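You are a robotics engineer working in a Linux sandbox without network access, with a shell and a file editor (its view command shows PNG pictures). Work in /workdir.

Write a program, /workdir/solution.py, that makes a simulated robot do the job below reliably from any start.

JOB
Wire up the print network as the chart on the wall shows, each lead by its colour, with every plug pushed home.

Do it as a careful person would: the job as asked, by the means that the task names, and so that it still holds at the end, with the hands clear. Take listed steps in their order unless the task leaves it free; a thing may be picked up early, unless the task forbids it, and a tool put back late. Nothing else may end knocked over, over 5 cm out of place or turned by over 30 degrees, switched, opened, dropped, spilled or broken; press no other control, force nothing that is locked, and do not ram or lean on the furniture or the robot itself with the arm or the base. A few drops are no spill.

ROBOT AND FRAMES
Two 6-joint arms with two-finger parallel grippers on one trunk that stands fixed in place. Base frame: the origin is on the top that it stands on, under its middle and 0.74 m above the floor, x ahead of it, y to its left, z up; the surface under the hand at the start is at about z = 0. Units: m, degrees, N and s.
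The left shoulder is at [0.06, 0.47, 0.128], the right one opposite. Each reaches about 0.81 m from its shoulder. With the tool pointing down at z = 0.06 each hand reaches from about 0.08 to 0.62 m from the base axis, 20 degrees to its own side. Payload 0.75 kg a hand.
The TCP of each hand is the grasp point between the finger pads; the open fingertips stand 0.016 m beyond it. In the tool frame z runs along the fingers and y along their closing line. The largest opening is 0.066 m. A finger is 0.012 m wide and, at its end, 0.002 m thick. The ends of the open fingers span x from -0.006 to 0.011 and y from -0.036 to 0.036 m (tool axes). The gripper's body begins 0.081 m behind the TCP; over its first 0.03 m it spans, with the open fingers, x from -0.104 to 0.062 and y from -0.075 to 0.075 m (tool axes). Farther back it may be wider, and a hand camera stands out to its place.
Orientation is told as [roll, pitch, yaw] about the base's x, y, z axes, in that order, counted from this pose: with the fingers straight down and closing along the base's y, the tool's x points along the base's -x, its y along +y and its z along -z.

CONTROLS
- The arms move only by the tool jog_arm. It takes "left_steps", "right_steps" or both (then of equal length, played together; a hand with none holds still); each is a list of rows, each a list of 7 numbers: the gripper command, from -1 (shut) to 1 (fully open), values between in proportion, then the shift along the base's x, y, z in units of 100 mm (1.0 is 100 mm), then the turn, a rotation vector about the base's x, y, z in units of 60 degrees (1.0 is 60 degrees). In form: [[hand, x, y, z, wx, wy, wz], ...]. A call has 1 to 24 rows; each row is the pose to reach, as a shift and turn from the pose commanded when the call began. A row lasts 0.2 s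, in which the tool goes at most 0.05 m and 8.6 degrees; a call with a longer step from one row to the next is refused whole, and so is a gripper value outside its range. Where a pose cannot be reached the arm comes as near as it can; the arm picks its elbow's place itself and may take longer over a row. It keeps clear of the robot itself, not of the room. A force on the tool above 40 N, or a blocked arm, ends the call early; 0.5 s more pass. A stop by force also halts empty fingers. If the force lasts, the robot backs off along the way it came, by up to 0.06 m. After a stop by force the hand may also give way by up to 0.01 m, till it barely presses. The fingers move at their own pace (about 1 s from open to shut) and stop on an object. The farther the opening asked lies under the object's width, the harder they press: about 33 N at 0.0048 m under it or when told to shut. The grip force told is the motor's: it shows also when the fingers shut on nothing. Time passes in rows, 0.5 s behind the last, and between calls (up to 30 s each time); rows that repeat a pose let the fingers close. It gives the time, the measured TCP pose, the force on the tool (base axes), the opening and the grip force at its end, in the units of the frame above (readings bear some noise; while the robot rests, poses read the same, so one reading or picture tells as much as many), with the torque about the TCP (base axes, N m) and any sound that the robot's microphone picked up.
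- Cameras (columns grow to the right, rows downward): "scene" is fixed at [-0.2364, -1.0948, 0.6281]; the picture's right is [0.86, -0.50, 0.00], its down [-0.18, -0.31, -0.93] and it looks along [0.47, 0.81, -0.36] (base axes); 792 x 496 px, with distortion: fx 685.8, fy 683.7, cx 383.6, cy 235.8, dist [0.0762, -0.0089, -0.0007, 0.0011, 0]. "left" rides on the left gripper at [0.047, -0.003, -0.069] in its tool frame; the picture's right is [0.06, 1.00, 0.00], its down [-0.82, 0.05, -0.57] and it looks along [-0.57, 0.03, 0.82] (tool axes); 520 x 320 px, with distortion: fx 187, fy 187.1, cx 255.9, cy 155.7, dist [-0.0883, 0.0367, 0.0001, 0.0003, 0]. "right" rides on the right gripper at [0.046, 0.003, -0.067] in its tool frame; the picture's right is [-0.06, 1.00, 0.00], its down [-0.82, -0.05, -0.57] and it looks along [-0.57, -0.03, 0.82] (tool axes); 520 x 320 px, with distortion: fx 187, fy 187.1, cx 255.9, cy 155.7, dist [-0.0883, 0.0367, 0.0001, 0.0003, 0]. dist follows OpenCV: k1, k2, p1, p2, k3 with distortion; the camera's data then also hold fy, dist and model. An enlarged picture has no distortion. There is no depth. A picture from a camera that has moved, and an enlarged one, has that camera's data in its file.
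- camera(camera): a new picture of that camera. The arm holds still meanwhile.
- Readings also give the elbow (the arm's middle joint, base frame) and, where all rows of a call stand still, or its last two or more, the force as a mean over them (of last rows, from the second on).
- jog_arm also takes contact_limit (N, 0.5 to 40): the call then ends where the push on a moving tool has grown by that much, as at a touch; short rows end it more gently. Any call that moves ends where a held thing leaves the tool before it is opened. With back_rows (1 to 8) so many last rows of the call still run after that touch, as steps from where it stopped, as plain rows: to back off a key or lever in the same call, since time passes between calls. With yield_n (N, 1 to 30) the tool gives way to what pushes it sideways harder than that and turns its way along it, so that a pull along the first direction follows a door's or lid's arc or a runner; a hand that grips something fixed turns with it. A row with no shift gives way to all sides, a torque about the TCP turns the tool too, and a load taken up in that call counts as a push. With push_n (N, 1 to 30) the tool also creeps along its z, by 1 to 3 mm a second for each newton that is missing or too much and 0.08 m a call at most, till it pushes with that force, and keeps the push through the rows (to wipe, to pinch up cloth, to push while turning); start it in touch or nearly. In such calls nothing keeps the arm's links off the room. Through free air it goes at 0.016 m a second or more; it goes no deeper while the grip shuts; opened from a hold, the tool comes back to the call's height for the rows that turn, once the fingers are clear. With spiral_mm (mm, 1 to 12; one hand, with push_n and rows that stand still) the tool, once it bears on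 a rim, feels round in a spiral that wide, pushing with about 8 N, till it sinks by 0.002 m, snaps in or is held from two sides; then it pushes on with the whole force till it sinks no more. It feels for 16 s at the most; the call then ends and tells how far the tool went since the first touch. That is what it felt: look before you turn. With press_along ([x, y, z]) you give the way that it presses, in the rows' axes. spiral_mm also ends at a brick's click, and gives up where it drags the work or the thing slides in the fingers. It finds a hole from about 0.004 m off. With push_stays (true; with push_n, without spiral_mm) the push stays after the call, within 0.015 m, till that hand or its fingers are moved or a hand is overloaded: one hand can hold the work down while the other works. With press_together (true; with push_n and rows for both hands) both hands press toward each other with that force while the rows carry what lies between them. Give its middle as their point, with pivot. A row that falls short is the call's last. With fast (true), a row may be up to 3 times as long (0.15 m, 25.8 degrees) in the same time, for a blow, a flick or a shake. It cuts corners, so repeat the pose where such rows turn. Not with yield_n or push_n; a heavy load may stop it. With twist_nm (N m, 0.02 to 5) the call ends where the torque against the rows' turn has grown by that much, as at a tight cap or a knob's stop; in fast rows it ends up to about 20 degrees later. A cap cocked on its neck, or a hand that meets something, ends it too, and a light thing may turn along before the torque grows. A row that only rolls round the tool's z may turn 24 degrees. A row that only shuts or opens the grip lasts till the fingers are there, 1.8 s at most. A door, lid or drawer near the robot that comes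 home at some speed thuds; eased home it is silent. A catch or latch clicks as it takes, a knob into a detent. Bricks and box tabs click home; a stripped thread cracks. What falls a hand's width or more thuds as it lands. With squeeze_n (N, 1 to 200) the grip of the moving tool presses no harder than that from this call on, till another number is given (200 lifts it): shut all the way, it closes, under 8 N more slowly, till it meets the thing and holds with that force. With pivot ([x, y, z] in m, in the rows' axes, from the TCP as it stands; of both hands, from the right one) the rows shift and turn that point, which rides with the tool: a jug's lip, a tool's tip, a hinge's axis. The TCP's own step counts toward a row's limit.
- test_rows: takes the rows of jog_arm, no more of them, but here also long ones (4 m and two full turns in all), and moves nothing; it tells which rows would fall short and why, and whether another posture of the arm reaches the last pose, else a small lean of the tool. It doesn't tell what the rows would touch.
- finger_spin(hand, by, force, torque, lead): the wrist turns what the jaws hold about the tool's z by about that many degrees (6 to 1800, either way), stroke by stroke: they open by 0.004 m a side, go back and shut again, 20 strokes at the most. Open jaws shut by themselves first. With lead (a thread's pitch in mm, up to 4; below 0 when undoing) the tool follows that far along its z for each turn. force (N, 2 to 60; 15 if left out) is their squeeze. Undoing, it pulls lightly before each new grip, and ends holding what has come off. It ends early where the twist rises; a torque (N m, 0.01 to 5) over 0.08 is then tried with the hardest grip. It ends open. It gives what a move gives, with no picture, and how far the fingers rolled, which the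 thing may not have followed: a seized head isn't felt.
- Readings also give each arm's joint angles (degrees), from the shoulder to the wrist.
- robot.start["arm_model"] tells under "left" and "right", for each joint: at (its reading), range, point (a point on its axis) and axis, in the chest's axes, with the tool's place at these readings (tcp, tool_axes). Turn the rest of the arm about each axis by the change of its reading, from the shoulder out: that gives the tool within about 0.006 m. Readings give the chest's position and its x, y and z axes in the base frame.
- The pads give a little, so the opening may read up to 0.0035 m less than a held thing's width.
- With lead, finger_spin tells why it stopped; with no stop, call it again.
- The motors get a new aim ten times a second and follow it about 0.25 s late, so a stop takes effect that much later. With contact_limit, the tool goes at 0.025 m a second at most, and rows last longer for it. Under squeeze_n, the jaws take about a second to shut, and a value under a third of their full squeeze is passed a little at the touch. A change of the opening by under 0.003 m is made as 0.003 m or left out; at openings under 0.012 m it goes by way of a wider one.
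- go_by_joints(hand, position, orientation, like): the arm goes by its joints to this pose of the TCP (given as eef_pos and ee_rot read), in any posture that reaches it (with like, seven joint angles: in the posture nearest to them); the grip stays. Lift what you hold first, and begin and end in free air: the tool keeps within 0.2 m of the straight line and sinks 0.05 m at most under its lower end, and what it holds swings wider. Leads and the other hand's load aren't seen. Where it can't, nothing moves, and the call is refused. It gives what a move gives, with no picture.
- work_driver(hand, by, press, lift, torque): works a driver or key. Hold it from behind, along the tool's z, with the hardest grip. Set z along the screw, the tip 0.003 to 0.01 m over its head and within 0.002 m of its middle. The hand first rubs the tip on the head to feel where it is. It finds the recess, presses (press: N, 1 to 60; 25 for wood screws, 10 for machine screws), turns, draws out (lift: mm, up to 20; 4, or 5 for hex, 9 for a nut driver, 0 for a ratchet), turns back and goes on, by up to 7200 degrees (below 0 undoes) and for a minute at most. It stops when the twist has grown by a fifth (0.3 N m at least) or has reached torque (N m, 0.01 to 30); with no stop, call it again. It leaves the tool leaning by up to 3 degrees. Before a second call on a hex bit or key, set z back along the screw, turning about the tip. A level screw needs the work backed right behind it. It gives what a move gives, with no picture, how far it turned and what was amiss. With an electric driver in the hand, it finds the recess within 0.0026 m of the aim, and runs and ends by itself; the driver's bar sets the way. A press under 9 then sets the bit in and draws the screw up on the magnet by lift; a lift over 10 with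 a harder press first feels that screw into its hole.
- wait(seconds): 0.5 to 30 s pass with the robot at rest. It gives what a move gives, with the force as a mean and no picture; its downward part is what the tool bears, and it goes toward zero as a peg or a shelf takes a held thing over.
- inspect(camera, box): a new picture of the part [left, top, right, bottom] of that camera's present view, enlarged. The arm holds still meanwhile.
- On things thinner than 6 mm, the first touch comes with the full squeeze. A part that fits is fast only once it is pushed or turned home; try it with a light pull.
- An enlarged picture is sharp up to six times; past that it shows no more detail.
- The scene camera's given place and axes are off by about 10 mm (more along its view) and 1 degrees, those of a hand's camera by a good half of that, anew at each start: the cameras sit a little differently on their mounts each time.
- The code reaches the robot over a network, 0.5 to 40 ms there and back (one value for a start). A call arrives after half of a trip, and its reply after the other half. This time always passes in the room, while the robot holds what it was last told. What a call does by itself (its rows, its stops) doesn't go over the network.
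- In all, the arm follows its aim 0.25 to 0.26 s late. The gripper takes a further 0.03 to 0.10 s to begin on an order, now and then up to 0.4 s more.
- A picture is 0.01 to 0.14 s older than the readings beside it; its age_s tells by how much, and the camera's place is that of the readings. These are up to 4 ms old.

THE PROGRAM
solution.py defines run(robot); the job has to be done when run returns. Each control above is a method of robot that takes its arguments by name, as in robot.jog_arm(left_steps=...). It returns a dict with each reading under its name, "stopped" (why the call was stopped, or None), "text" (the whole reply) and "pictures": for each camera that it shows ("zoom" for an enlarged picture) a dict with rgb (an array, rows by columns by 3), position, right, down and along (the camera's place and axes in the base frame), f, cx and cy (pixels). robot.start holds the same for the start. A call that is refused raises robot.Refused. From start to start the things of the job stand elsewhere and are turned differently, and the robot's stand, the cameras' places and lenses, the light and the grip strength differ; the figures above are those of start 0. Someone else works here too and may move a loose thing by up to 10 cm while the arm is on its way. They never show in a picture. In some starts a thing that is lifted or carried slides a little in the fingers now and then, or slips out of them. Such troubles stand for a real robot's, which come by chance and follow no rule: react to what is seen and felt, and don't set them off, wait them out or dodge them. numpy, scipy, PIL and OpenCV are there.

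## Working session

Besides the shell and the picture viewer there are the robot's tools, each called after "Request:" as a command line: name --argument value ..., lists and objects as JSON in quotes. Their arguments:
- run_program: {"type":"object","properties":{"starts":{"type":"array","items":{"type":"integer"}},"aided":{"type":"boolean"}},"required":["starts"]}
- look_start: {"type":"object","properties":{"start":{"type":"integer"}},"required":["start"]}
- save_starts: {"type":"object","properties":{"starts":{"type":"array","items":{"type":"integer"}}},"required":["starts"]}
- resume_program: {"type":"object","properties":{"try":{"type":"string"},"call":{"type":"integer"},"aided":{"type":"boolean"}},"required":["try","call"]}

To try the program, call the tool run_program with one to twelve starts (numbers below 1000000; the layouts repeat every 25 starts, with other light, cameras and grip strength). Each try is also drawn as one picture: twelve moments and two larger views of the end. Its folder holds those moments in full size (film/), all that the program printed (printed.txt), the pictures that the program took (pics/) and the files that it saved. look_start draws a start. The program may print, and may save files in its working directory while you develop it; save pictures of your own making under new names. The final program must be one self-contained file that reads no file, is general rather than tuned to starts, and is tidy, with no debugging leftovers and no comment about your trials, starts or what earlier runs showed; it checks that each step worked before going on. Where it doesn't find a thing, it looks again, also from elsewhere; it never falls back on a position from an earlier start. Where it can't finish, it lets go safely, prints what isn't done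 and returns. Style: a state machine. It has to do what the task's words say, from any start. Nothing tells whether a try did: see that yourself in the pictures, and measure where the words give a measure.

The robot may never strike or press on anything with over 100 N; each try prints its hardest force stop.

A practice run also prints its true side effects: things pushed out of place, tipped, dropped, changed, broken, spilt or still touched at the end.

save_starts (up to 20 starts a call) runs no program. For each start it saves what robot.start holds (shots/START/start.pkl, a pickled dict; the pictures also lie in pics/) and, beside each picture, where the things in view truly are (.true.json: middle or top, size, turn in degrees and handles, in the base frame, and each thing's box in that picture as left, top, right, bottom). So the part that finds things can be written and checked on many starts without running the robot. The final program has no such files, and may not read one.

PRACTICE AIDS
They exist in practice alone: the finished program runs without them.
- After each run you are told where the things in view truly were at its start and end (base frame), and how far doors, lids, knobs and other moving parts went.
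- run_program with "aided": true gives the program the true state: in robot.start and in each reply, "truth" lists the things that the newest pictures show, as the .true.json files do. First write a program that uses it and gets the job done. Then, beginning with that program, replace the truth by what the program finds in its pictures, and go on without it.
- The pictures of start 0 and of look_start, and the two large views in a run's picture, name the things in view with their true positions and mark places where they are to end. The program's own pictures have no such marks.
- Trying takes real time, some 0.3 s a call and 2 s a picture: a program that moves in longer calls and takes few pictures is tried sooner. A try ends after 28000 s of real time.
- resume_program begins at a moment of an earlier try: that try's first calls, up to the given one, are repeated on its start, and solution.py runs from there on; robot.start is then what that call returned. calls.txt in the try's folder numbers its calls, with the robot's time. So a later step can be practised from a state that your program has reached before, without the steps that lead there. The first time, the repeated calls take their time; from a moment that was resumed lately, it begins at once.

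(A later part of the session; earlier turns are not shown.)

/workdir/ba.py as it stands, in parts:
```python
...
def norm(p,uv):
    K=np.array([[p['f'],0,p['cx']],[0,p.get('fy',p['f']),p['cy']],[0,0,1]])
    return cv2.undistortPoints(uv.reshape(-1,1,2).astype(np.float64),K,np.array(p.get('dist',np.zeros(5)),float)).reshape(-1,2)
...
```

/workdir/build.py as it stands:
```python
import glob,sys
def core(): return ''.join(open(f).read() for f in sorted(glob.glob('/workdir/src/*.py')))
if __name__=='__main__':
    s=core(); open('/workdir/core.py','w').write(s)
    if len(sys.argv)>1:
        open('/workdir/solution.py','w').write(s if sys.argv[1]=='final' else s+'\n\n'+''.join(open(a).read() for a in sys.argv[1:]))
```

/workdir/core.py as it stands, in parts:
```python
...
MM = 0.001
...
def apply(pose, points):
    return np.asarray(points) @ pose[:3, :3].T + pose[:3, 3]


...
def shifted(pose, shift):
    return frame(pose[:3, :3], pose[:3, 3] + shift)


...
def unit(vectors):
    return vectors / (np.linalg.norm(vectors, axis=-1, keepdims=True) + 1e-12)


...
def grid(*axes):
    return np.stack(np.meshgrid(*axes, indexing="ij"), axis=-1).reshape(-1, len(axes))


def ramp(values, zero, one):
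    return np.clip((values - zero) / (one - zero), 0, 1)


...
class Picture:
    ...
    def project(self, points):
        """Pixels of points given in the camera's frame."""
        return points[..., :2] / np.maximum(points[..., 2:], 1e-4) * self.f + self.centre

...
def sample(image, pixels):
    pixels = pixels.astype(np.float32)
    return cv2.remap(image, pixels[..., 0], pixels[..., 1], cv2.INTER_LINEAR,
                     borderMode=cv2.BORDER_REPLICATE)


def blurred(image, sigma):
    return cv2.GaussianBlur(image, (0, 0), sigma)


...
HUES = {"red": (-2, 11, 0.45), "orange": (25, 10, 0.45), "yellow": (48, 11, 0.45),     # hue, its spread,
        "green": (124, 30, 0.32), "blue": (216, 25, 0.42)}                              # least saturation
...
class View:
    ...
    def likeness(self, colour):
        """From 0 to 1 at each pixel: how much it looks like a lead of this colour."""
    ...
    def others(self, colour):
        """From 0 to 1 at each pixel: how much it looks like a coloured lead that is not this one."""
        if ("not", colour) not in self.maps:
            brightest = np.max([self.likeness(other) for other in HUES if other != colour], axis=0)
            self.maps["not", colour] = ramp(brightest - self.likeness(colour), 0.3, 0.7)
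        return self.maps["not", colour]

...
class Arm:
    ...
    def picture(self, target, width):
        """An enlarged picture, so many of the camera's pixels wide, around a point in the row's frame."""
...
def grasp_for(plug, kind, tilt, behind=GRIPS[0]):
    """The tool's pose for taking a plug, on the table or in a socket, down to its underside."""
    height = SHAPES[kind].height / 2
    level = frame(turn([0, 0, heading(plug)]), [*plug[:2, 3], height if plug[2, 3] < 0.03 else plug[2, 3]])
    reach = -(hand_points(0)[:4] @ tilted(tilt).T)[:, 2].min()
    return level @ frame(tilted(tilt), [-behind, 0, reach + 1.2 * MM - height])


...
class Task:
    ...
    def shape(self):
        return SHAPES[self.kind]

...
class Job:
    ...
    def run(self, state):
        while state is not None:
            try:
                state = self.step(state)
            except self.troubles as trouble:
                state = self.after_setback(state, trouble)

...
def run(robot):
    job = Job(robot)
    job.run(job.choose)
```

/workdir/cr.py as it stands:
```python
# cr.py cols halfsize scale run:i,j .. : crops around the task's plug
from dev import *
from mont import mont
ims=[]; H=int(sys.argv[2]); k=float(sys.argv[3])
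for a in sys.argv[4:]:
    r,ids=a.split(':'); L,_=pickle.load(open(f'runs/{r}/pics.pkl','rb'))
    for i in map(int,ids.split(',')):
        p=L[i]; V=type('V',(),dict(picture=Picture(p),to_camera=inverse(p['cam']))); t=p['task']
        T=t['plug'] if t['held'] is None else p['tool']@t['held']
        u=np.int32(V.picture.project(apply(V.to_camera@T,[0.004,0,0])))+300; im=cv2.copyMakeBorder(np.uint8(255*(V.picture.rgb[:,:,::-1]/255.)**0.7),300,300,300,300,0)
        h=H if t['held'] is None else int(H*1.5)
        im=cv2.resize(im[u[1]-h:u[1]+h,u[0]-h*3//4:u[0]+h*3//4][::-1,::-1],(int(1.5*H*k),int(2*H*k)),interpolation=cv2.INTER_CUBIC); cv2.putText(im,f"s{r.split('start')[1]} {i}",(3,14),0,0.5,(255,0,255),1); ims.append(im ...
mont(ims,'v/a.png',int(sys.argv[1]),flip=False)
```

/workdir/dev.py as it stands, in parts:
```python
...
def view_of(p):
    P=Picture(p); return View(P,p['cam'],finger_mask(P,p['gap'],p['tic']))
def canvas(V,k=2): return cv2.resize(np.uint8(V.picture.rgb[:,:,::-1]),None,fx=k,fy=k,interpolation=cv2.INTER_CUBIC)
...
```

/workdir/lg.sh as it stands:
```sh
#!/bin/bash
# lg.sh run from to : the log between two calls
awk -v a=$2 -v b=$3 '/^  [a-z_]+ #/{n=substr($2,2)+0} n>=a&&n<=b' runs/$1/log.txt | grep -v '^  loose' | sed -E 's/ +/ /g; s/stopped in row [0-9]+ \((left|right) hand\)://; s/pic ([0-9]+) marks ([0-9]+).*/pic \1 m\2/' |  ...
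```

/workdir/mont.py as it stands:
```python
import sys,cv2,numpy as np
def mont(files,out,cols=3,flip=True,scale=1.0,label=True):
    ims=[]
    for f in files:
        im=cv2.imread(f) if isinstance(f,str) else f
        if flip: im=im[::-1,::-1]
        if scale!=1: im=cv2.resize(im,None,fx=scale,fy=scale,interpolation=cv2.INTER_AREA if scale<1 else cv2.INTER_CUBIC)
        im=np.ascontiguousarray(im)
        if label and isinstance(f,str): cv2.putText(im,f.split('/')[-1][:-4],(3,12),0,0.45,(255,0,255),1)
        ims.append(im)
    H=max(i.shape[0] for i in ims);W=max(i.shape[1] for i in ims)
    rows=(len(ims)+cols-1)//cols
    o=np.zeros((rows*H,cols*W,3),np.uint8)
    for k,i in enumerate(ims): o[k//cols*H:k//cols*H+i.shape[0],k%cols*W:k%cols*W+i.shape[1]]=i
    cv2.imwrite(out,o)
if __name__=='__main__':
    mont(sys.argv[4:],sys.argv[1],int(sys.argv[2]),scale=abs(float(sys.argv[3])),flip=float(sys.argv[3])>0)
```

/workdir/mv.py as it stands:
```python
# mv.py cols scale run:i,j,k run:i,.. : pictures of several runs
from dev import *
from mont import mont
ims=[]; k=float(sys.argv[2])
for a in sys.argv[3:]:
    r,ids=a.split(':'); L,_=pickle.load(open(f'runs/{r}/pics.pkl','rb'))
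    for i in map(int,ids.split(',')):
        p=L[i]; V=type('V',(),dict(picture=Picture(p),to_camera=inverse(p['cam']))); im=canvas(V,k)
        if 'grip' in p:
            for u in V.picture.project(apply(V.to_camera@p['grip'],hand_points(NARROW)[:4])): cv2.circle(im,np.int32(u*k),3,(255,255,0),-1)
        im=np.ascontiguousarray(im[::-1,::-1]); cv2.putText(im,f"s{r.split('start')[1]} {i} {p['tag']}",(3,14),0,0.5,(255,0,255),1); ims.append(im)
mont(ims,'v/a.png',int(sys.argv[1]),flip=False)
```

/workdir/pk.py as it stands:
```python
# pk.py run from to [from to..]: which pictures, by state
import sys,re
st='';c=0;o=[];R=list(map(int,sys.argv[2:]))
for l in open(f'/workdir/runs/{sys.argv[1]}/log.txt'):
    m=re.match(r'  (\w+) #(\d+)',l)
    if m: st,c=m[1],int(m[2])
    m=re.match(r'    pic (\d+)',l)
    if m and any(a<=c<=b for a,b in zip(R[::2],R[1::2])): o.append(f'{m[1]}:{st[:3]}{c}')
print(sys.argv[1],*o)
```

```bash
cd /workdir && python3 build.py && cat > cl.py <<'E'
# cl.py cols scale run:i,j : picture and its clutter map
from dev import *
from mont import mont
ims=[]; k=float(sys.argv[2])
for a in sys.argv[3:]:
    r,ids=a.split(':'); L,_=pickle.load(open(f'runs/{r}/pics.pkl','rb'))
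    for i in map(int,ids.split(',')):
        p=L[i]; V=view_of(p); im=canvas(V,k)
        hue=np.max([V.likeness(c) for c in HUES],axis=0)
        m=np.uint8(255*np.dstack([V.likeness('grey'),V.likeness('black'),hue])*V.table[...,None]); m=cv2.resize(m,im.shape[1::-1])
        for x in (im,m):
            x=np.ascontiguousarray(x[::-1,::-1]); cv2.putText(x,f"s{r.split('start')[1]} {i} {p['tag']}",(3,14),0,0.5,(255,0,255),1); ims.append(x)
mont(ims,'v/a.png',int(sys.argv[1]),flip=False)
E
python3 cl.py 2 0.9 041_start33:60,63 041_start27:47 && python3 pk.py 041_start29 148 160 239 290 560 610; python3 pk.py 041_start27 336 340 452 456
```

```text
041_start29 34:app148 35:rel151 36:app155 55:tak239 56:rel248 57:app252 58:lif258 59:exa260 60:ali262 61:rel276 62:app280 63:lif287 64:exa289 131:tak560 132:rel567 133:che571 134:che571 135:che575 136:che577 137:che579 138:che582 139:sea584 140:app587 141:lif593 142:exa595 143:ali597 144:tak608
041_start27 72:tak336 100:app452 101:tak455
```

View /workdir/v/a.png

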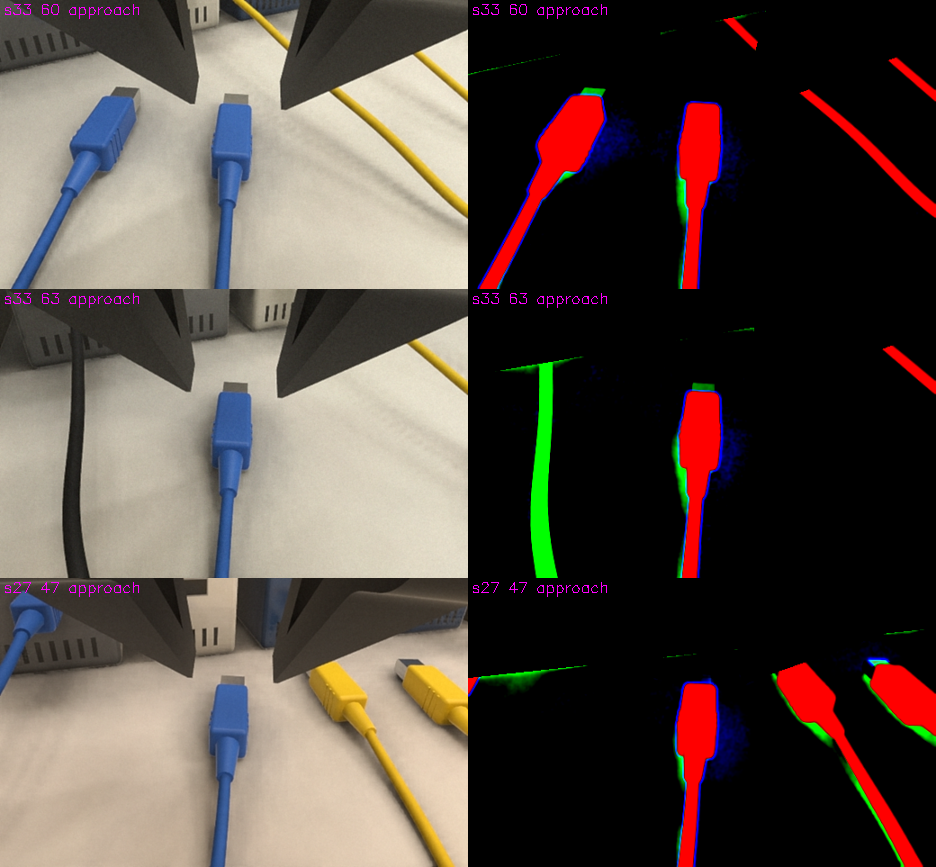

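```bash
cd /workdir && python3 mv.py 3 0.75 041_start29:36,37,55,62,63,131,144 041_start27:72,100
```

```text
(no output)
```

View /workdir/v/a.png

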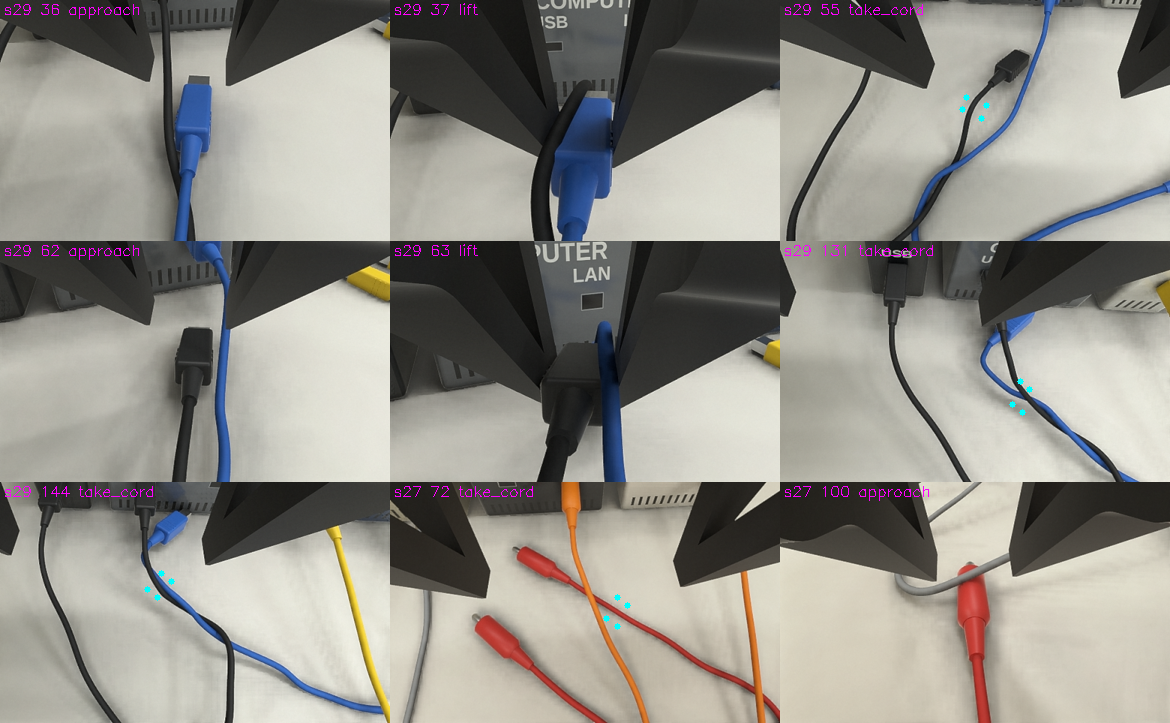

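```bash
cd /workdir && cp -r src src_041 && ./lg.sh 041_start29 155 166 150 | head -20; cat > t10.py <<'E'
from dev import *
import glob
def foreign(V,colour):
    m=V.others(colour)
    if colour in HUES:
        level=V.relative.mean(axis=2)
        black=V.likeness('black')*ramp(level,0.4,0.3)
        grey=ramp(V.likeness('grey'),0.45,0.8)*ramp(blurred(V.likeness('blue'),5),0.05,0.01)
        m=np.max([m,black,grey],axis=0)
    return m*V.table
rows=[]
if __name__=='__main__':
  for d in sorted(sum((glob.glob(f"runs/{r}_*") for r in sys.argv[1:]),[])):
    L,_=pickle.load(open(d+'/pics.pkl','rb'))
    for i,p in enumerate(L):
        if p['tag']!='approach' or p['task']['plug'][2,3]>0.03: continue
        k=p['task']; V=view_of(p); c=k['colour']
        fits=[f[2] for f in p['fits'] if f[0]==c]
        if not fits: continue
        T=min(fits,key=lambda T:np.linalg.norm(T[:3,3]-k['plug'][:3,3]))
        if np.linalg.norm(T[:3,3]-k['plug'][:3,3])>0.01: continue
        G=grasp_for(T,k['kind'],30); m=np.float32(foreign(V,c)); s=[]
        for dist,o in ((0,26),(12,26),(24,16),(36,14),(48,14),(-50,0)):
            ys=np.arange(-o/2-4,o/2+4.1,2); pts=apply(shifted(G,-unit(T[:3,0]*[1,1,0])*dist*MM),grid([-5,2,9],ys,[0,8,16])*MM)
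            s.append(sample(m,V.picture.project(apply(V.to_camera,pts))[None]).mean()*len(ys)/2.25)
        rows.append((s[0],d[5:],i,c,np.round(s,2)))
  pickle.dump(rows,open('/tmp/t10.pkl','wb'))
  rows.sort(key=lambda r:-r[0]); print(len(rows),[sum(r[0]>t for r in rows) for t in (.02,.05,.1,.2,.4,.8)])
  for r in rows[:60:2]: print(*r[1:5])
E
time python3 t10.py 041 037
```

```text
 choose #155 t=243.4
== blue COMPUTER LAN left 25 [-100.6 253.1 7.3 -0.4 0.9 -13.9] 0.93
 approach #155 t=243.4
 pic 36 m0
 covered 0.00
 grasp #158 t=247.4 RUNUP 36
 #159 err [-42.4 11.3 16.5] F [-0.3 -0.3 2.6] gap 25.7 
 #160 err [-35.1 8.6 -0.1] F [-4.8 3.3 2.3] gap 25.7 
 #161 err [ 0.8 -0.6 0.7] F [-5. 3.6 0.2] gap 25.7 
 #162 err [ 1.5 -0.2 0.7] F [-4.9 3.8 0.9] gap 14.0 
 lift #162 t=252.8
 #163 tip [-107.9 50. 16.1 -0.1 1.4 -14.3] F [ 1.4 -0.6 -6.5] gap 14.0 heard: pop
 pic 37 m233
 covered 0.00
 examine #164 t=254.9
 pic 38 m0
 held [ 2.1 -0.2 -9.9 0.1 4.8 2.4] 0.69 was 0.80 [ 2.4 -11.3 1.2] gap 14.0 32.5
 align #166 t=257.2
 #167 tip [-39.6 -0.7 17.2 0. 0.6 -0.2] F [ 7.2 -5.1 -3.2] gap 14.0 
 #168 tip [-13.9 -0.4 6. 0. -0.2 0.3] F [-5.1 4.6 1.3] gap 14.0 
361 [np.int64(47), np.int64(43), np.int64(36), np.int64(35), np.int64(23), np.int64(12)]
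041_start37 88 red [1.57 1.65 0.96 0.76 0.78 0.  ]
041_start37 86 red [1.44 1.72 0.99 0.74 0.77 0.  ]
041_start34 94 yellow [1.21 1.19 1.14 1.17 0.93 0.  ]
041_start38 60 grey [1.04 1.25 0.16 0.   0.   0.  ]
041_start34 31 black [1.01 0.99 0.94 1.05 1.09 0.  ]
041_start29 36 blue [0.95 1.04 0.89 0.44 0.28 0.  ]
041_start32 80 grey [0.79 0.48 0.05 0.   0.   0.52]
041_start29 154 blue [0.72 2.61 2.5  2.43 1.9  0.  ]
041_start32 76 grey [0.67 0.24 0.   0.   0.   0.81]
041_start37 91 grey [0.6  1.63 1.48 1.72 1.19 0.  ]
041_start34 85 blue [0.48 0.12 0.04 0.   0.   0.12]
041_start31 59 grey [0.41 0.25 0.   0.   0.   0.  ]
037_start15 75 red [0.39 0.04 0.   0.   0.   0.  ]
041_start35 91 yellow [0.38 0.76 0.44 0.75 1.03 0.01]
037_start16 74 blue [0.36 0.06 0.   0.   0.   2.  ]
041_start27 100 red [0.32 0.   0.   0.   0.   0.  ]
041_start37 96 red [0.28 0.06 0.   0.   0.01 0.  ]
041_start29 109 grey [0.21 0.   0.   0.   0.   0.  ]
041_start35 19 red [0.1 0.  0.  0.  0.  0. ]
041_start25 48 blue [0.09 0.01 0.04 0.   0.   0.  ]
041_start29 180 blue [0.07 0.   0.   0.   0.   0.01]
037_start19 119 yellow [0.06 0.05 0.01 0.   0.   0.  ]
037_start24 51 blue [0.05 0.   0.   0.   0.   0.  ]
037_start20 34 orange [0.03 0.   0.   0.   0.   0.  ]
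041_start37 51 yellow [0.01 0.03 0.   0.   0.   0.  ]
041_start30 94 red [0.01 0.16 0.   0.   0.05 0.  ]
037_start19 94 yellow [0. 0. 0. 0. 0. 0.]
037_start21 28 blue [0.   0.03 0.03 0.   0.   0.  ]
037_start24 42 orange [0. 0. 0. 0. 0. 0.]
037_start21 79 blue [0.   0.08 0.59 0.9  1.09 0.  ]
real	1m20.085s
user	1m18.030s
sys	0m0.960s
```

```bash
cd /workdir && python3 - <<'E'
import pickle,subprocess
rows=pickle.load(open('/tmp/t10.pkl','rb')); rows.sort(key=lambda r:-r[0])
rows=rows[:36]
for r in rows: print(r[1][-2:],r[2],r[4])
subprocess.run(['python3','cr.py','9','120','0.72']+[f'{r[1]}:{r[2]}' for r in rows])
E
```

```text
37 88 [1.57 1.65 0.96 0.76 0.78 0.  ]
21 60 [1.51 0.68 0.   0.   0.   0.  ]
37 86 [1.44 1.72 0.99 0.74 0.77 0.  ]
15 44 [1.36 0.96 0.05 0.02 0.   0.  ]
34 94 [1.21 1.19 1.14 1.17 0.93 0.  ]
27 63 [1.14 1.08 1.03 1.02 1.07 0.  ]
38 60 [1.04 1.25 0.16 0.   0.   0.  ]
20 44 [1.01 0.31 0.01 0.   0.   0.  ]
34 31 [1.01 0.99 0.94 1.05 1.09 0.  ]
29 62 [0.96 0.91 0.58 0.3  0.17 0.  ]
29 36 [0.95 1.04 0.89 0.44 0.28 0.  ]
35 76 [0.84 0.22 0.05 0.   0.   0.  ]
32 80 [0.79 0.48 0.05 0.   0.   0.52]
21 64 [0.79 2.04 1.47 0.15 0.   0.  ]
29 154 [0.72 2.61 2.5  2.43 1.9  0.  ]
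36 74 [0.71 0.09 0.02 0.01 0.   0.73]
32 76 [0.67 0.24 0.   0.   0.   0.81]
32 67 [0.64 0.54 0.   0.   0.   0.  ]
37 91 [0.6  1.63 1.48 1.72 1.19 0.  ]
27 50 [0.55 0.21 0.08 0.   0.   0.2 ]
34 85 [0.48 0.12 0.04 0.   0.   0.12]
21 73 [0.44 1.19 1.75 0.71 0.   0.  ]
31 59 [0.41 0.25 0.   0.   0.   0.  ]
36 71 [0.39 0.87 0.1  0.05 0.02 0.  ]
15 75 [0.39 0.04 0.   0.   0.   0.  ]
34 49 [0.39 0.91 0.78 0.82 0.35 0.  ]
35 91 [0.38 0.76 0.44 0.75 1.03 0.01]
19 50 [0.38 0.72 0.39 0.48 0.34 0.  ]
16 74 [0.36 0.06 0.   0.   0.   2.  ]
33 71 [0.35 0.08 0.11 0.01 0.   0.2 ]
27 100 [0.32 0.   0.   0.   0.   0.  ]
19 61 [0.31 0.69 0.74 0.67 0.67 0.  ]
37 96 [0.28 0.06 0.   0.   0.01 0.  ]
27 91 [0.25 0.15 0.   0.   0.   0.  ]
29 109 [0.21 0.   0.   0.   0.   0.  ]
24 70 [0.14 0.12 0.01 0.   0.   0.  ]
```

View /workdir/v/a.png

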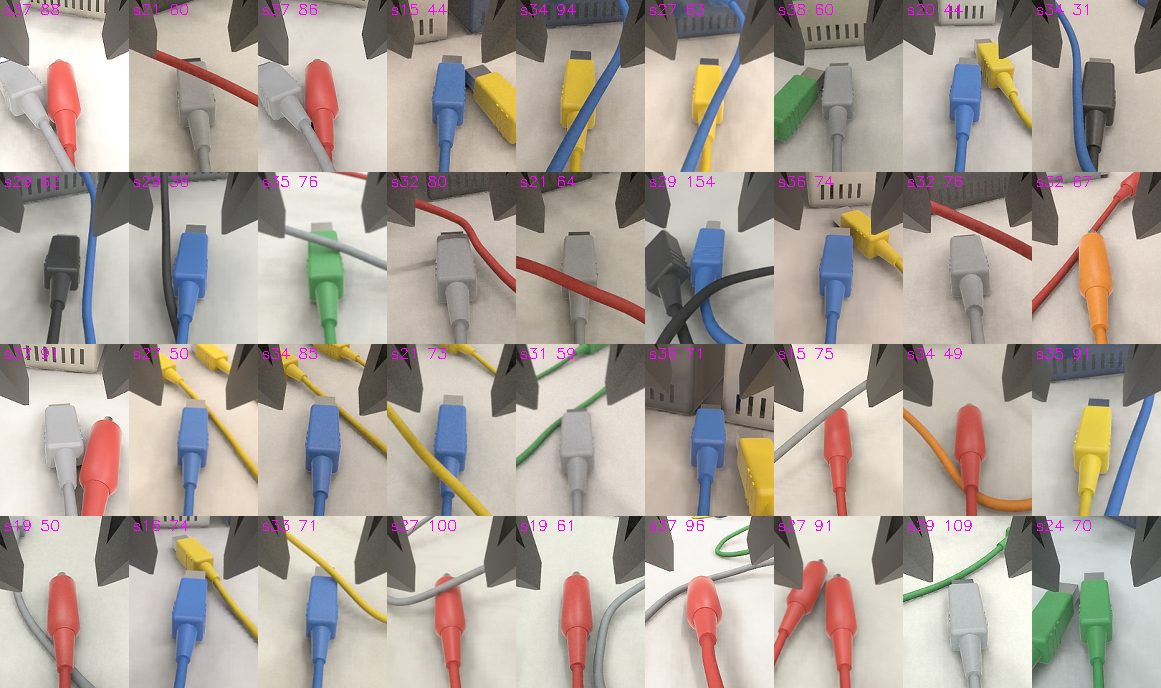

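```bash
cd /workdir && sed -n 294,312p src/70_job.py; python3 - <<'E'
import pickle
s=pickle.load(open('/workdir/shots/0/start.pkl','rb')); print(s['arm_model']['left']['range'])
E
grep -n "INDIRECT" runs/04*/log.txt runs/037*/log.txt | grep -v "040_" | cut -c1-150 | sed 's/  */ /g'
```

```text
            if self.ease_of_pick(task.arm, spot, task.kind, task.tilt) > 0.3 and self.way(spot, task.socket):
                return spot
        raise Setback("no place to lay the plug down")

    def task_for(self, plug, socket):
        colour, way = self.wiring[socket], self.way(plug.pose, socket)
        if socket in self.proud:
            return way and Task(colour, socket, plug, *way, by_cord=plug.pose[2, 0] > 0.3,
                                latched=self.failed_checks[socket] in (1, 3))
        picks = ((self.ease_of_pick(arm, plug.pose, socket.kind, tilt) - abs(tilt - 15) / 100, arm, tilt)
                 for arm in (self.left, self.right) for tilt in range(-20, 61, 10))
        arm, tilt = way or max(picks, key=lambda pick: pick[0])[1:]
        under = any(distance_to_grip(self.cord_from(other), plug.pose) < 0.011
                    for other in self.seated if self.wiring[other] == colour)
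        awkward = self.ease_of_pick(arm, plug.pose, socket.kind, tilt) < 0.21 or self.setbacks[socket] % 4 == 3
        return Task(colour, socket, plug, arm, tilt, direct=bool(way) and not under, by_cord=awkward)

    def cost(self, plug, socket):
        """Low for what is best done now. A plugged-in lead hangs over what lies before its socket."""
[[-175.0, 175.0], [-104.0, 70.0], [0.0, 0.0], [2.0, 178.0], [-175.0, 175.0], [-105.0, 126.0], [-175.0, 175.0]]
runs/041_start25/log.txt:286:== yellow MODEM OUT left 30 INDIRECT-CORD [-51.3 98.5 7.2 1.1 -0.4 12.9] 0.97
runs/041_start27/log.txt:250:== blue GATEWAY LAN 1 left 30 INDIRECT-CORD [-68.6 127.5 7.5 -0.3 0. -19.4] 1.00
runs/041_start27/log.txt:430:== red POWER DC A right 30 INDIRECT-CORD [ -54.6 -311. 7.2 0.1 0.2 49.6] 0.99
runs/041_start27/log.txt:607:== red PRINT SERVER DC IN right 30 INDIRECT-CORD [-169.4 -270.3 7.6 -0. -0.4 67. ] 0.82
runs/041_start29/log.txt:245:== black COMPUTER USB left 30 INDIRECT-CORD [ -8.6 231.7 6. 0.2 1. 10.3] 0.37
runs/041_start29/log.txt:254:== black COMPUTER USB left 40 INDIRECT-CORD [-11.9 232.6 6.1 0.2 -0.1 -7. ] 0.63
runs/041_start29/log.txt:297:== black COMPUTER USB left 25 INDIRECT-CORD [-78.3 235.7 5.8 0.1 0.5 -25.4] 0.96
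runs/041_start29/log.txt:705:== blue COMPUTER LAN left 30 INDIRECT-CORD [-22.1 237.5 7.3 0. 0.5 -50.5] 0.88
runs/041_start29/log.txt:788:== blue COMPUTER LAN left 15 INDIRECT-CORD [-74.6 177.1 7.2 -1.3 -0.8 -81.4] 0.91
runs/041_start29/log.txt:1075:== blue COMPUTER LAN left 25 INDIRECT-CORD [-85.1 192.3 6.9 -4. 0.5 6.9] 0.93
runs/041_start29/log.txt:1087:== black COMPUTER USB left 25 INDIRECT-CORD [-155.7 285.6 6. 0.1 -0.8 48.1] 0.37
runs/041_start29/log.txt:1099:== black COMPUTER USB left 60 INDIRECT-CORD [-235.8 261.7 7.5 2.8 2.6 171. ] 0.98
runs/041_start30/log.txt:523:== green GATEWAY LAN 2 left 25 INDIRECT-CORD [-58.5 -53. 6.9 -0.1 0.6 24.9] 0.85
runs/041_start32/log.txt:456:== grey LABEL PRINTER USB right 30 INDIRECT-CORD [ -40.7 -261.8 6. -0.1 0. -21.1] 0.63
runs/041_start33/log.txt:357:== blue GATEWAY LAN 1 left 25 INDIRECT-CORD [-120.7 167.6 7.8 -0. 0.6 -35.9] 1.00
runs/041_start33/log.txt:372:== blue COMPUTER LAN left 25 INDIRECT-CORD [-90.8 210.9 7.8 -0.1 -0.3 -26.8] 1.00
runs/041_start33/log.txt:524:== blue GATEWAY LAN 1 left 25 INDIRECT-CORD [-153.2 6.1 7.3 -0.9 0.8 -37.8] 0.98
runs/041_start34/log.txt:39:== blue COMPUTER LAN left 25 INDIRECT-CORD [-105.6 187.2 7.7 0. 0.2 -28. ] 0.99
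runs/041_start34/log.txt:244:== red POWER DC A right 30 INDIRECT-CORD [-159.2 -387.8 7.5 -0.1 1.4 -26.6] 1.00
runs/041_start34/log.txt:434:== red POWER DC A right 25 INDIRECT-CORD [ -88.6 -388.5 7. -0. 2.7 -18. ] 0.99
runs/041_start35/log.txt:220:== red POWER DC A right 30 INDIRECT-CORD [ -35.3 -302.4 6.9 -0. 0.7 -1.3] 0.98
runs/041_start35/log.txt:395:== green PRINT SERVER LAN right 30 INDIRECT-CORD [ -39.4 -152.8 6.9 -0.5 1.1 22.5] 0.87
runs/041_start35/log.txt:428:== green PRINT SERVER LAN right 25 INDIRECT-CORD [ -66.1 -138. 7. 0.7 0.5 -27.4] 0.94
runs/041_start35/log.txt:543:== yellow GATEWAY WAN left 30 INDIRECT-CORD [-37.7 41.1 7.3 -0.3 -0.5 7.3] 0.95
runs/041_start35/log.txt:558:== yellow GATEWAY WAN left 30 INDIRECT-CORD [-72.9 30.1 7.5 -1.3 -0.6 -20.9] 1.00
runs/041_start36/log.txt:437:== blue GATEWAY LAN 1 left 40 INDIRECT-CORD [-29.3 152.6 7.7 0.4 0.2 15.1] 1.00
runs/041_start37/log.txt:180:== yellow MODEM OUT left 30 INDIRECT-CORD [-109.1 78.2 8.7 0.4 -0.5 -14.7] 0.35
runs/041_start37/log.txt:470:== grey LABEL PRINTER USB right 15 INDIRECT-CORD [ -38.1 -207.2 5.9 0.2 1. 52. ] 0.79
runs/041_start37/log.txt:482:== grey LABEL PRINTER USB right 25 INDIRECT-CORD [ -85.4 -190.8 5.9 -0.5 0.2 54.1] 0.64
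runs/041_start37/log.txt:512:== red PRINT SERVER DC IN right 30 INDIRECT-CORD [ -98.5 -206.5 7.4 -0.6 0.2 30.7] 0.88
runs/041_start37/log.txt:592:== red PRINT SERVER DC IN right 25 INDIRECT-CORD [-233.7 -191.3 9.4 0.7 1.4 84.9] 0.99
runs/041_start37/log.txt:601:== red PRINT SERVER DC IN right 30 INDIRECT-CORD [ -31.3 -163.5 7.1 -0.1 -0.6 39. ] 0.80
runs/041_start38/log.txt:348:== grey PRINT SERVER USB right 30 INDIRECT-CORD [ -55.7 -153.3 5.3 -0.1 -0.2 -3.5] 0.92
runs/041_start38/log.txt:451:== grey LABEL PRINTER USB right 30 INDIRECT-CORD [ -49.9 -222.3 5.8 -1.9 1.2 -5. ] 0.77
runs/037_start19/log.txt:466:== yellow MODEM OUT left 30 INDIRECT [-30.7 63.2 7.4 1. -1. -16.2] 0.94
runs/037_start19/log.txt:534:== yellow MODEM OUT left 40 INDIRECT [-33.1 63.7 8.6 -3. -0.5 -16.8] 1.00
runs/037_start19/log.txt:544:== yellow MODEM OUT left 25 INDIRECT [-32.7 58.1 7.9 -0.1 -0.2 -16.5] 1.00
runs/037_start19/log.txt:554:== yellow MODEM OUT left 30 INDIRECT [-33.3 58. 9.1 0.2 0.6 -16.3] 1.00
```

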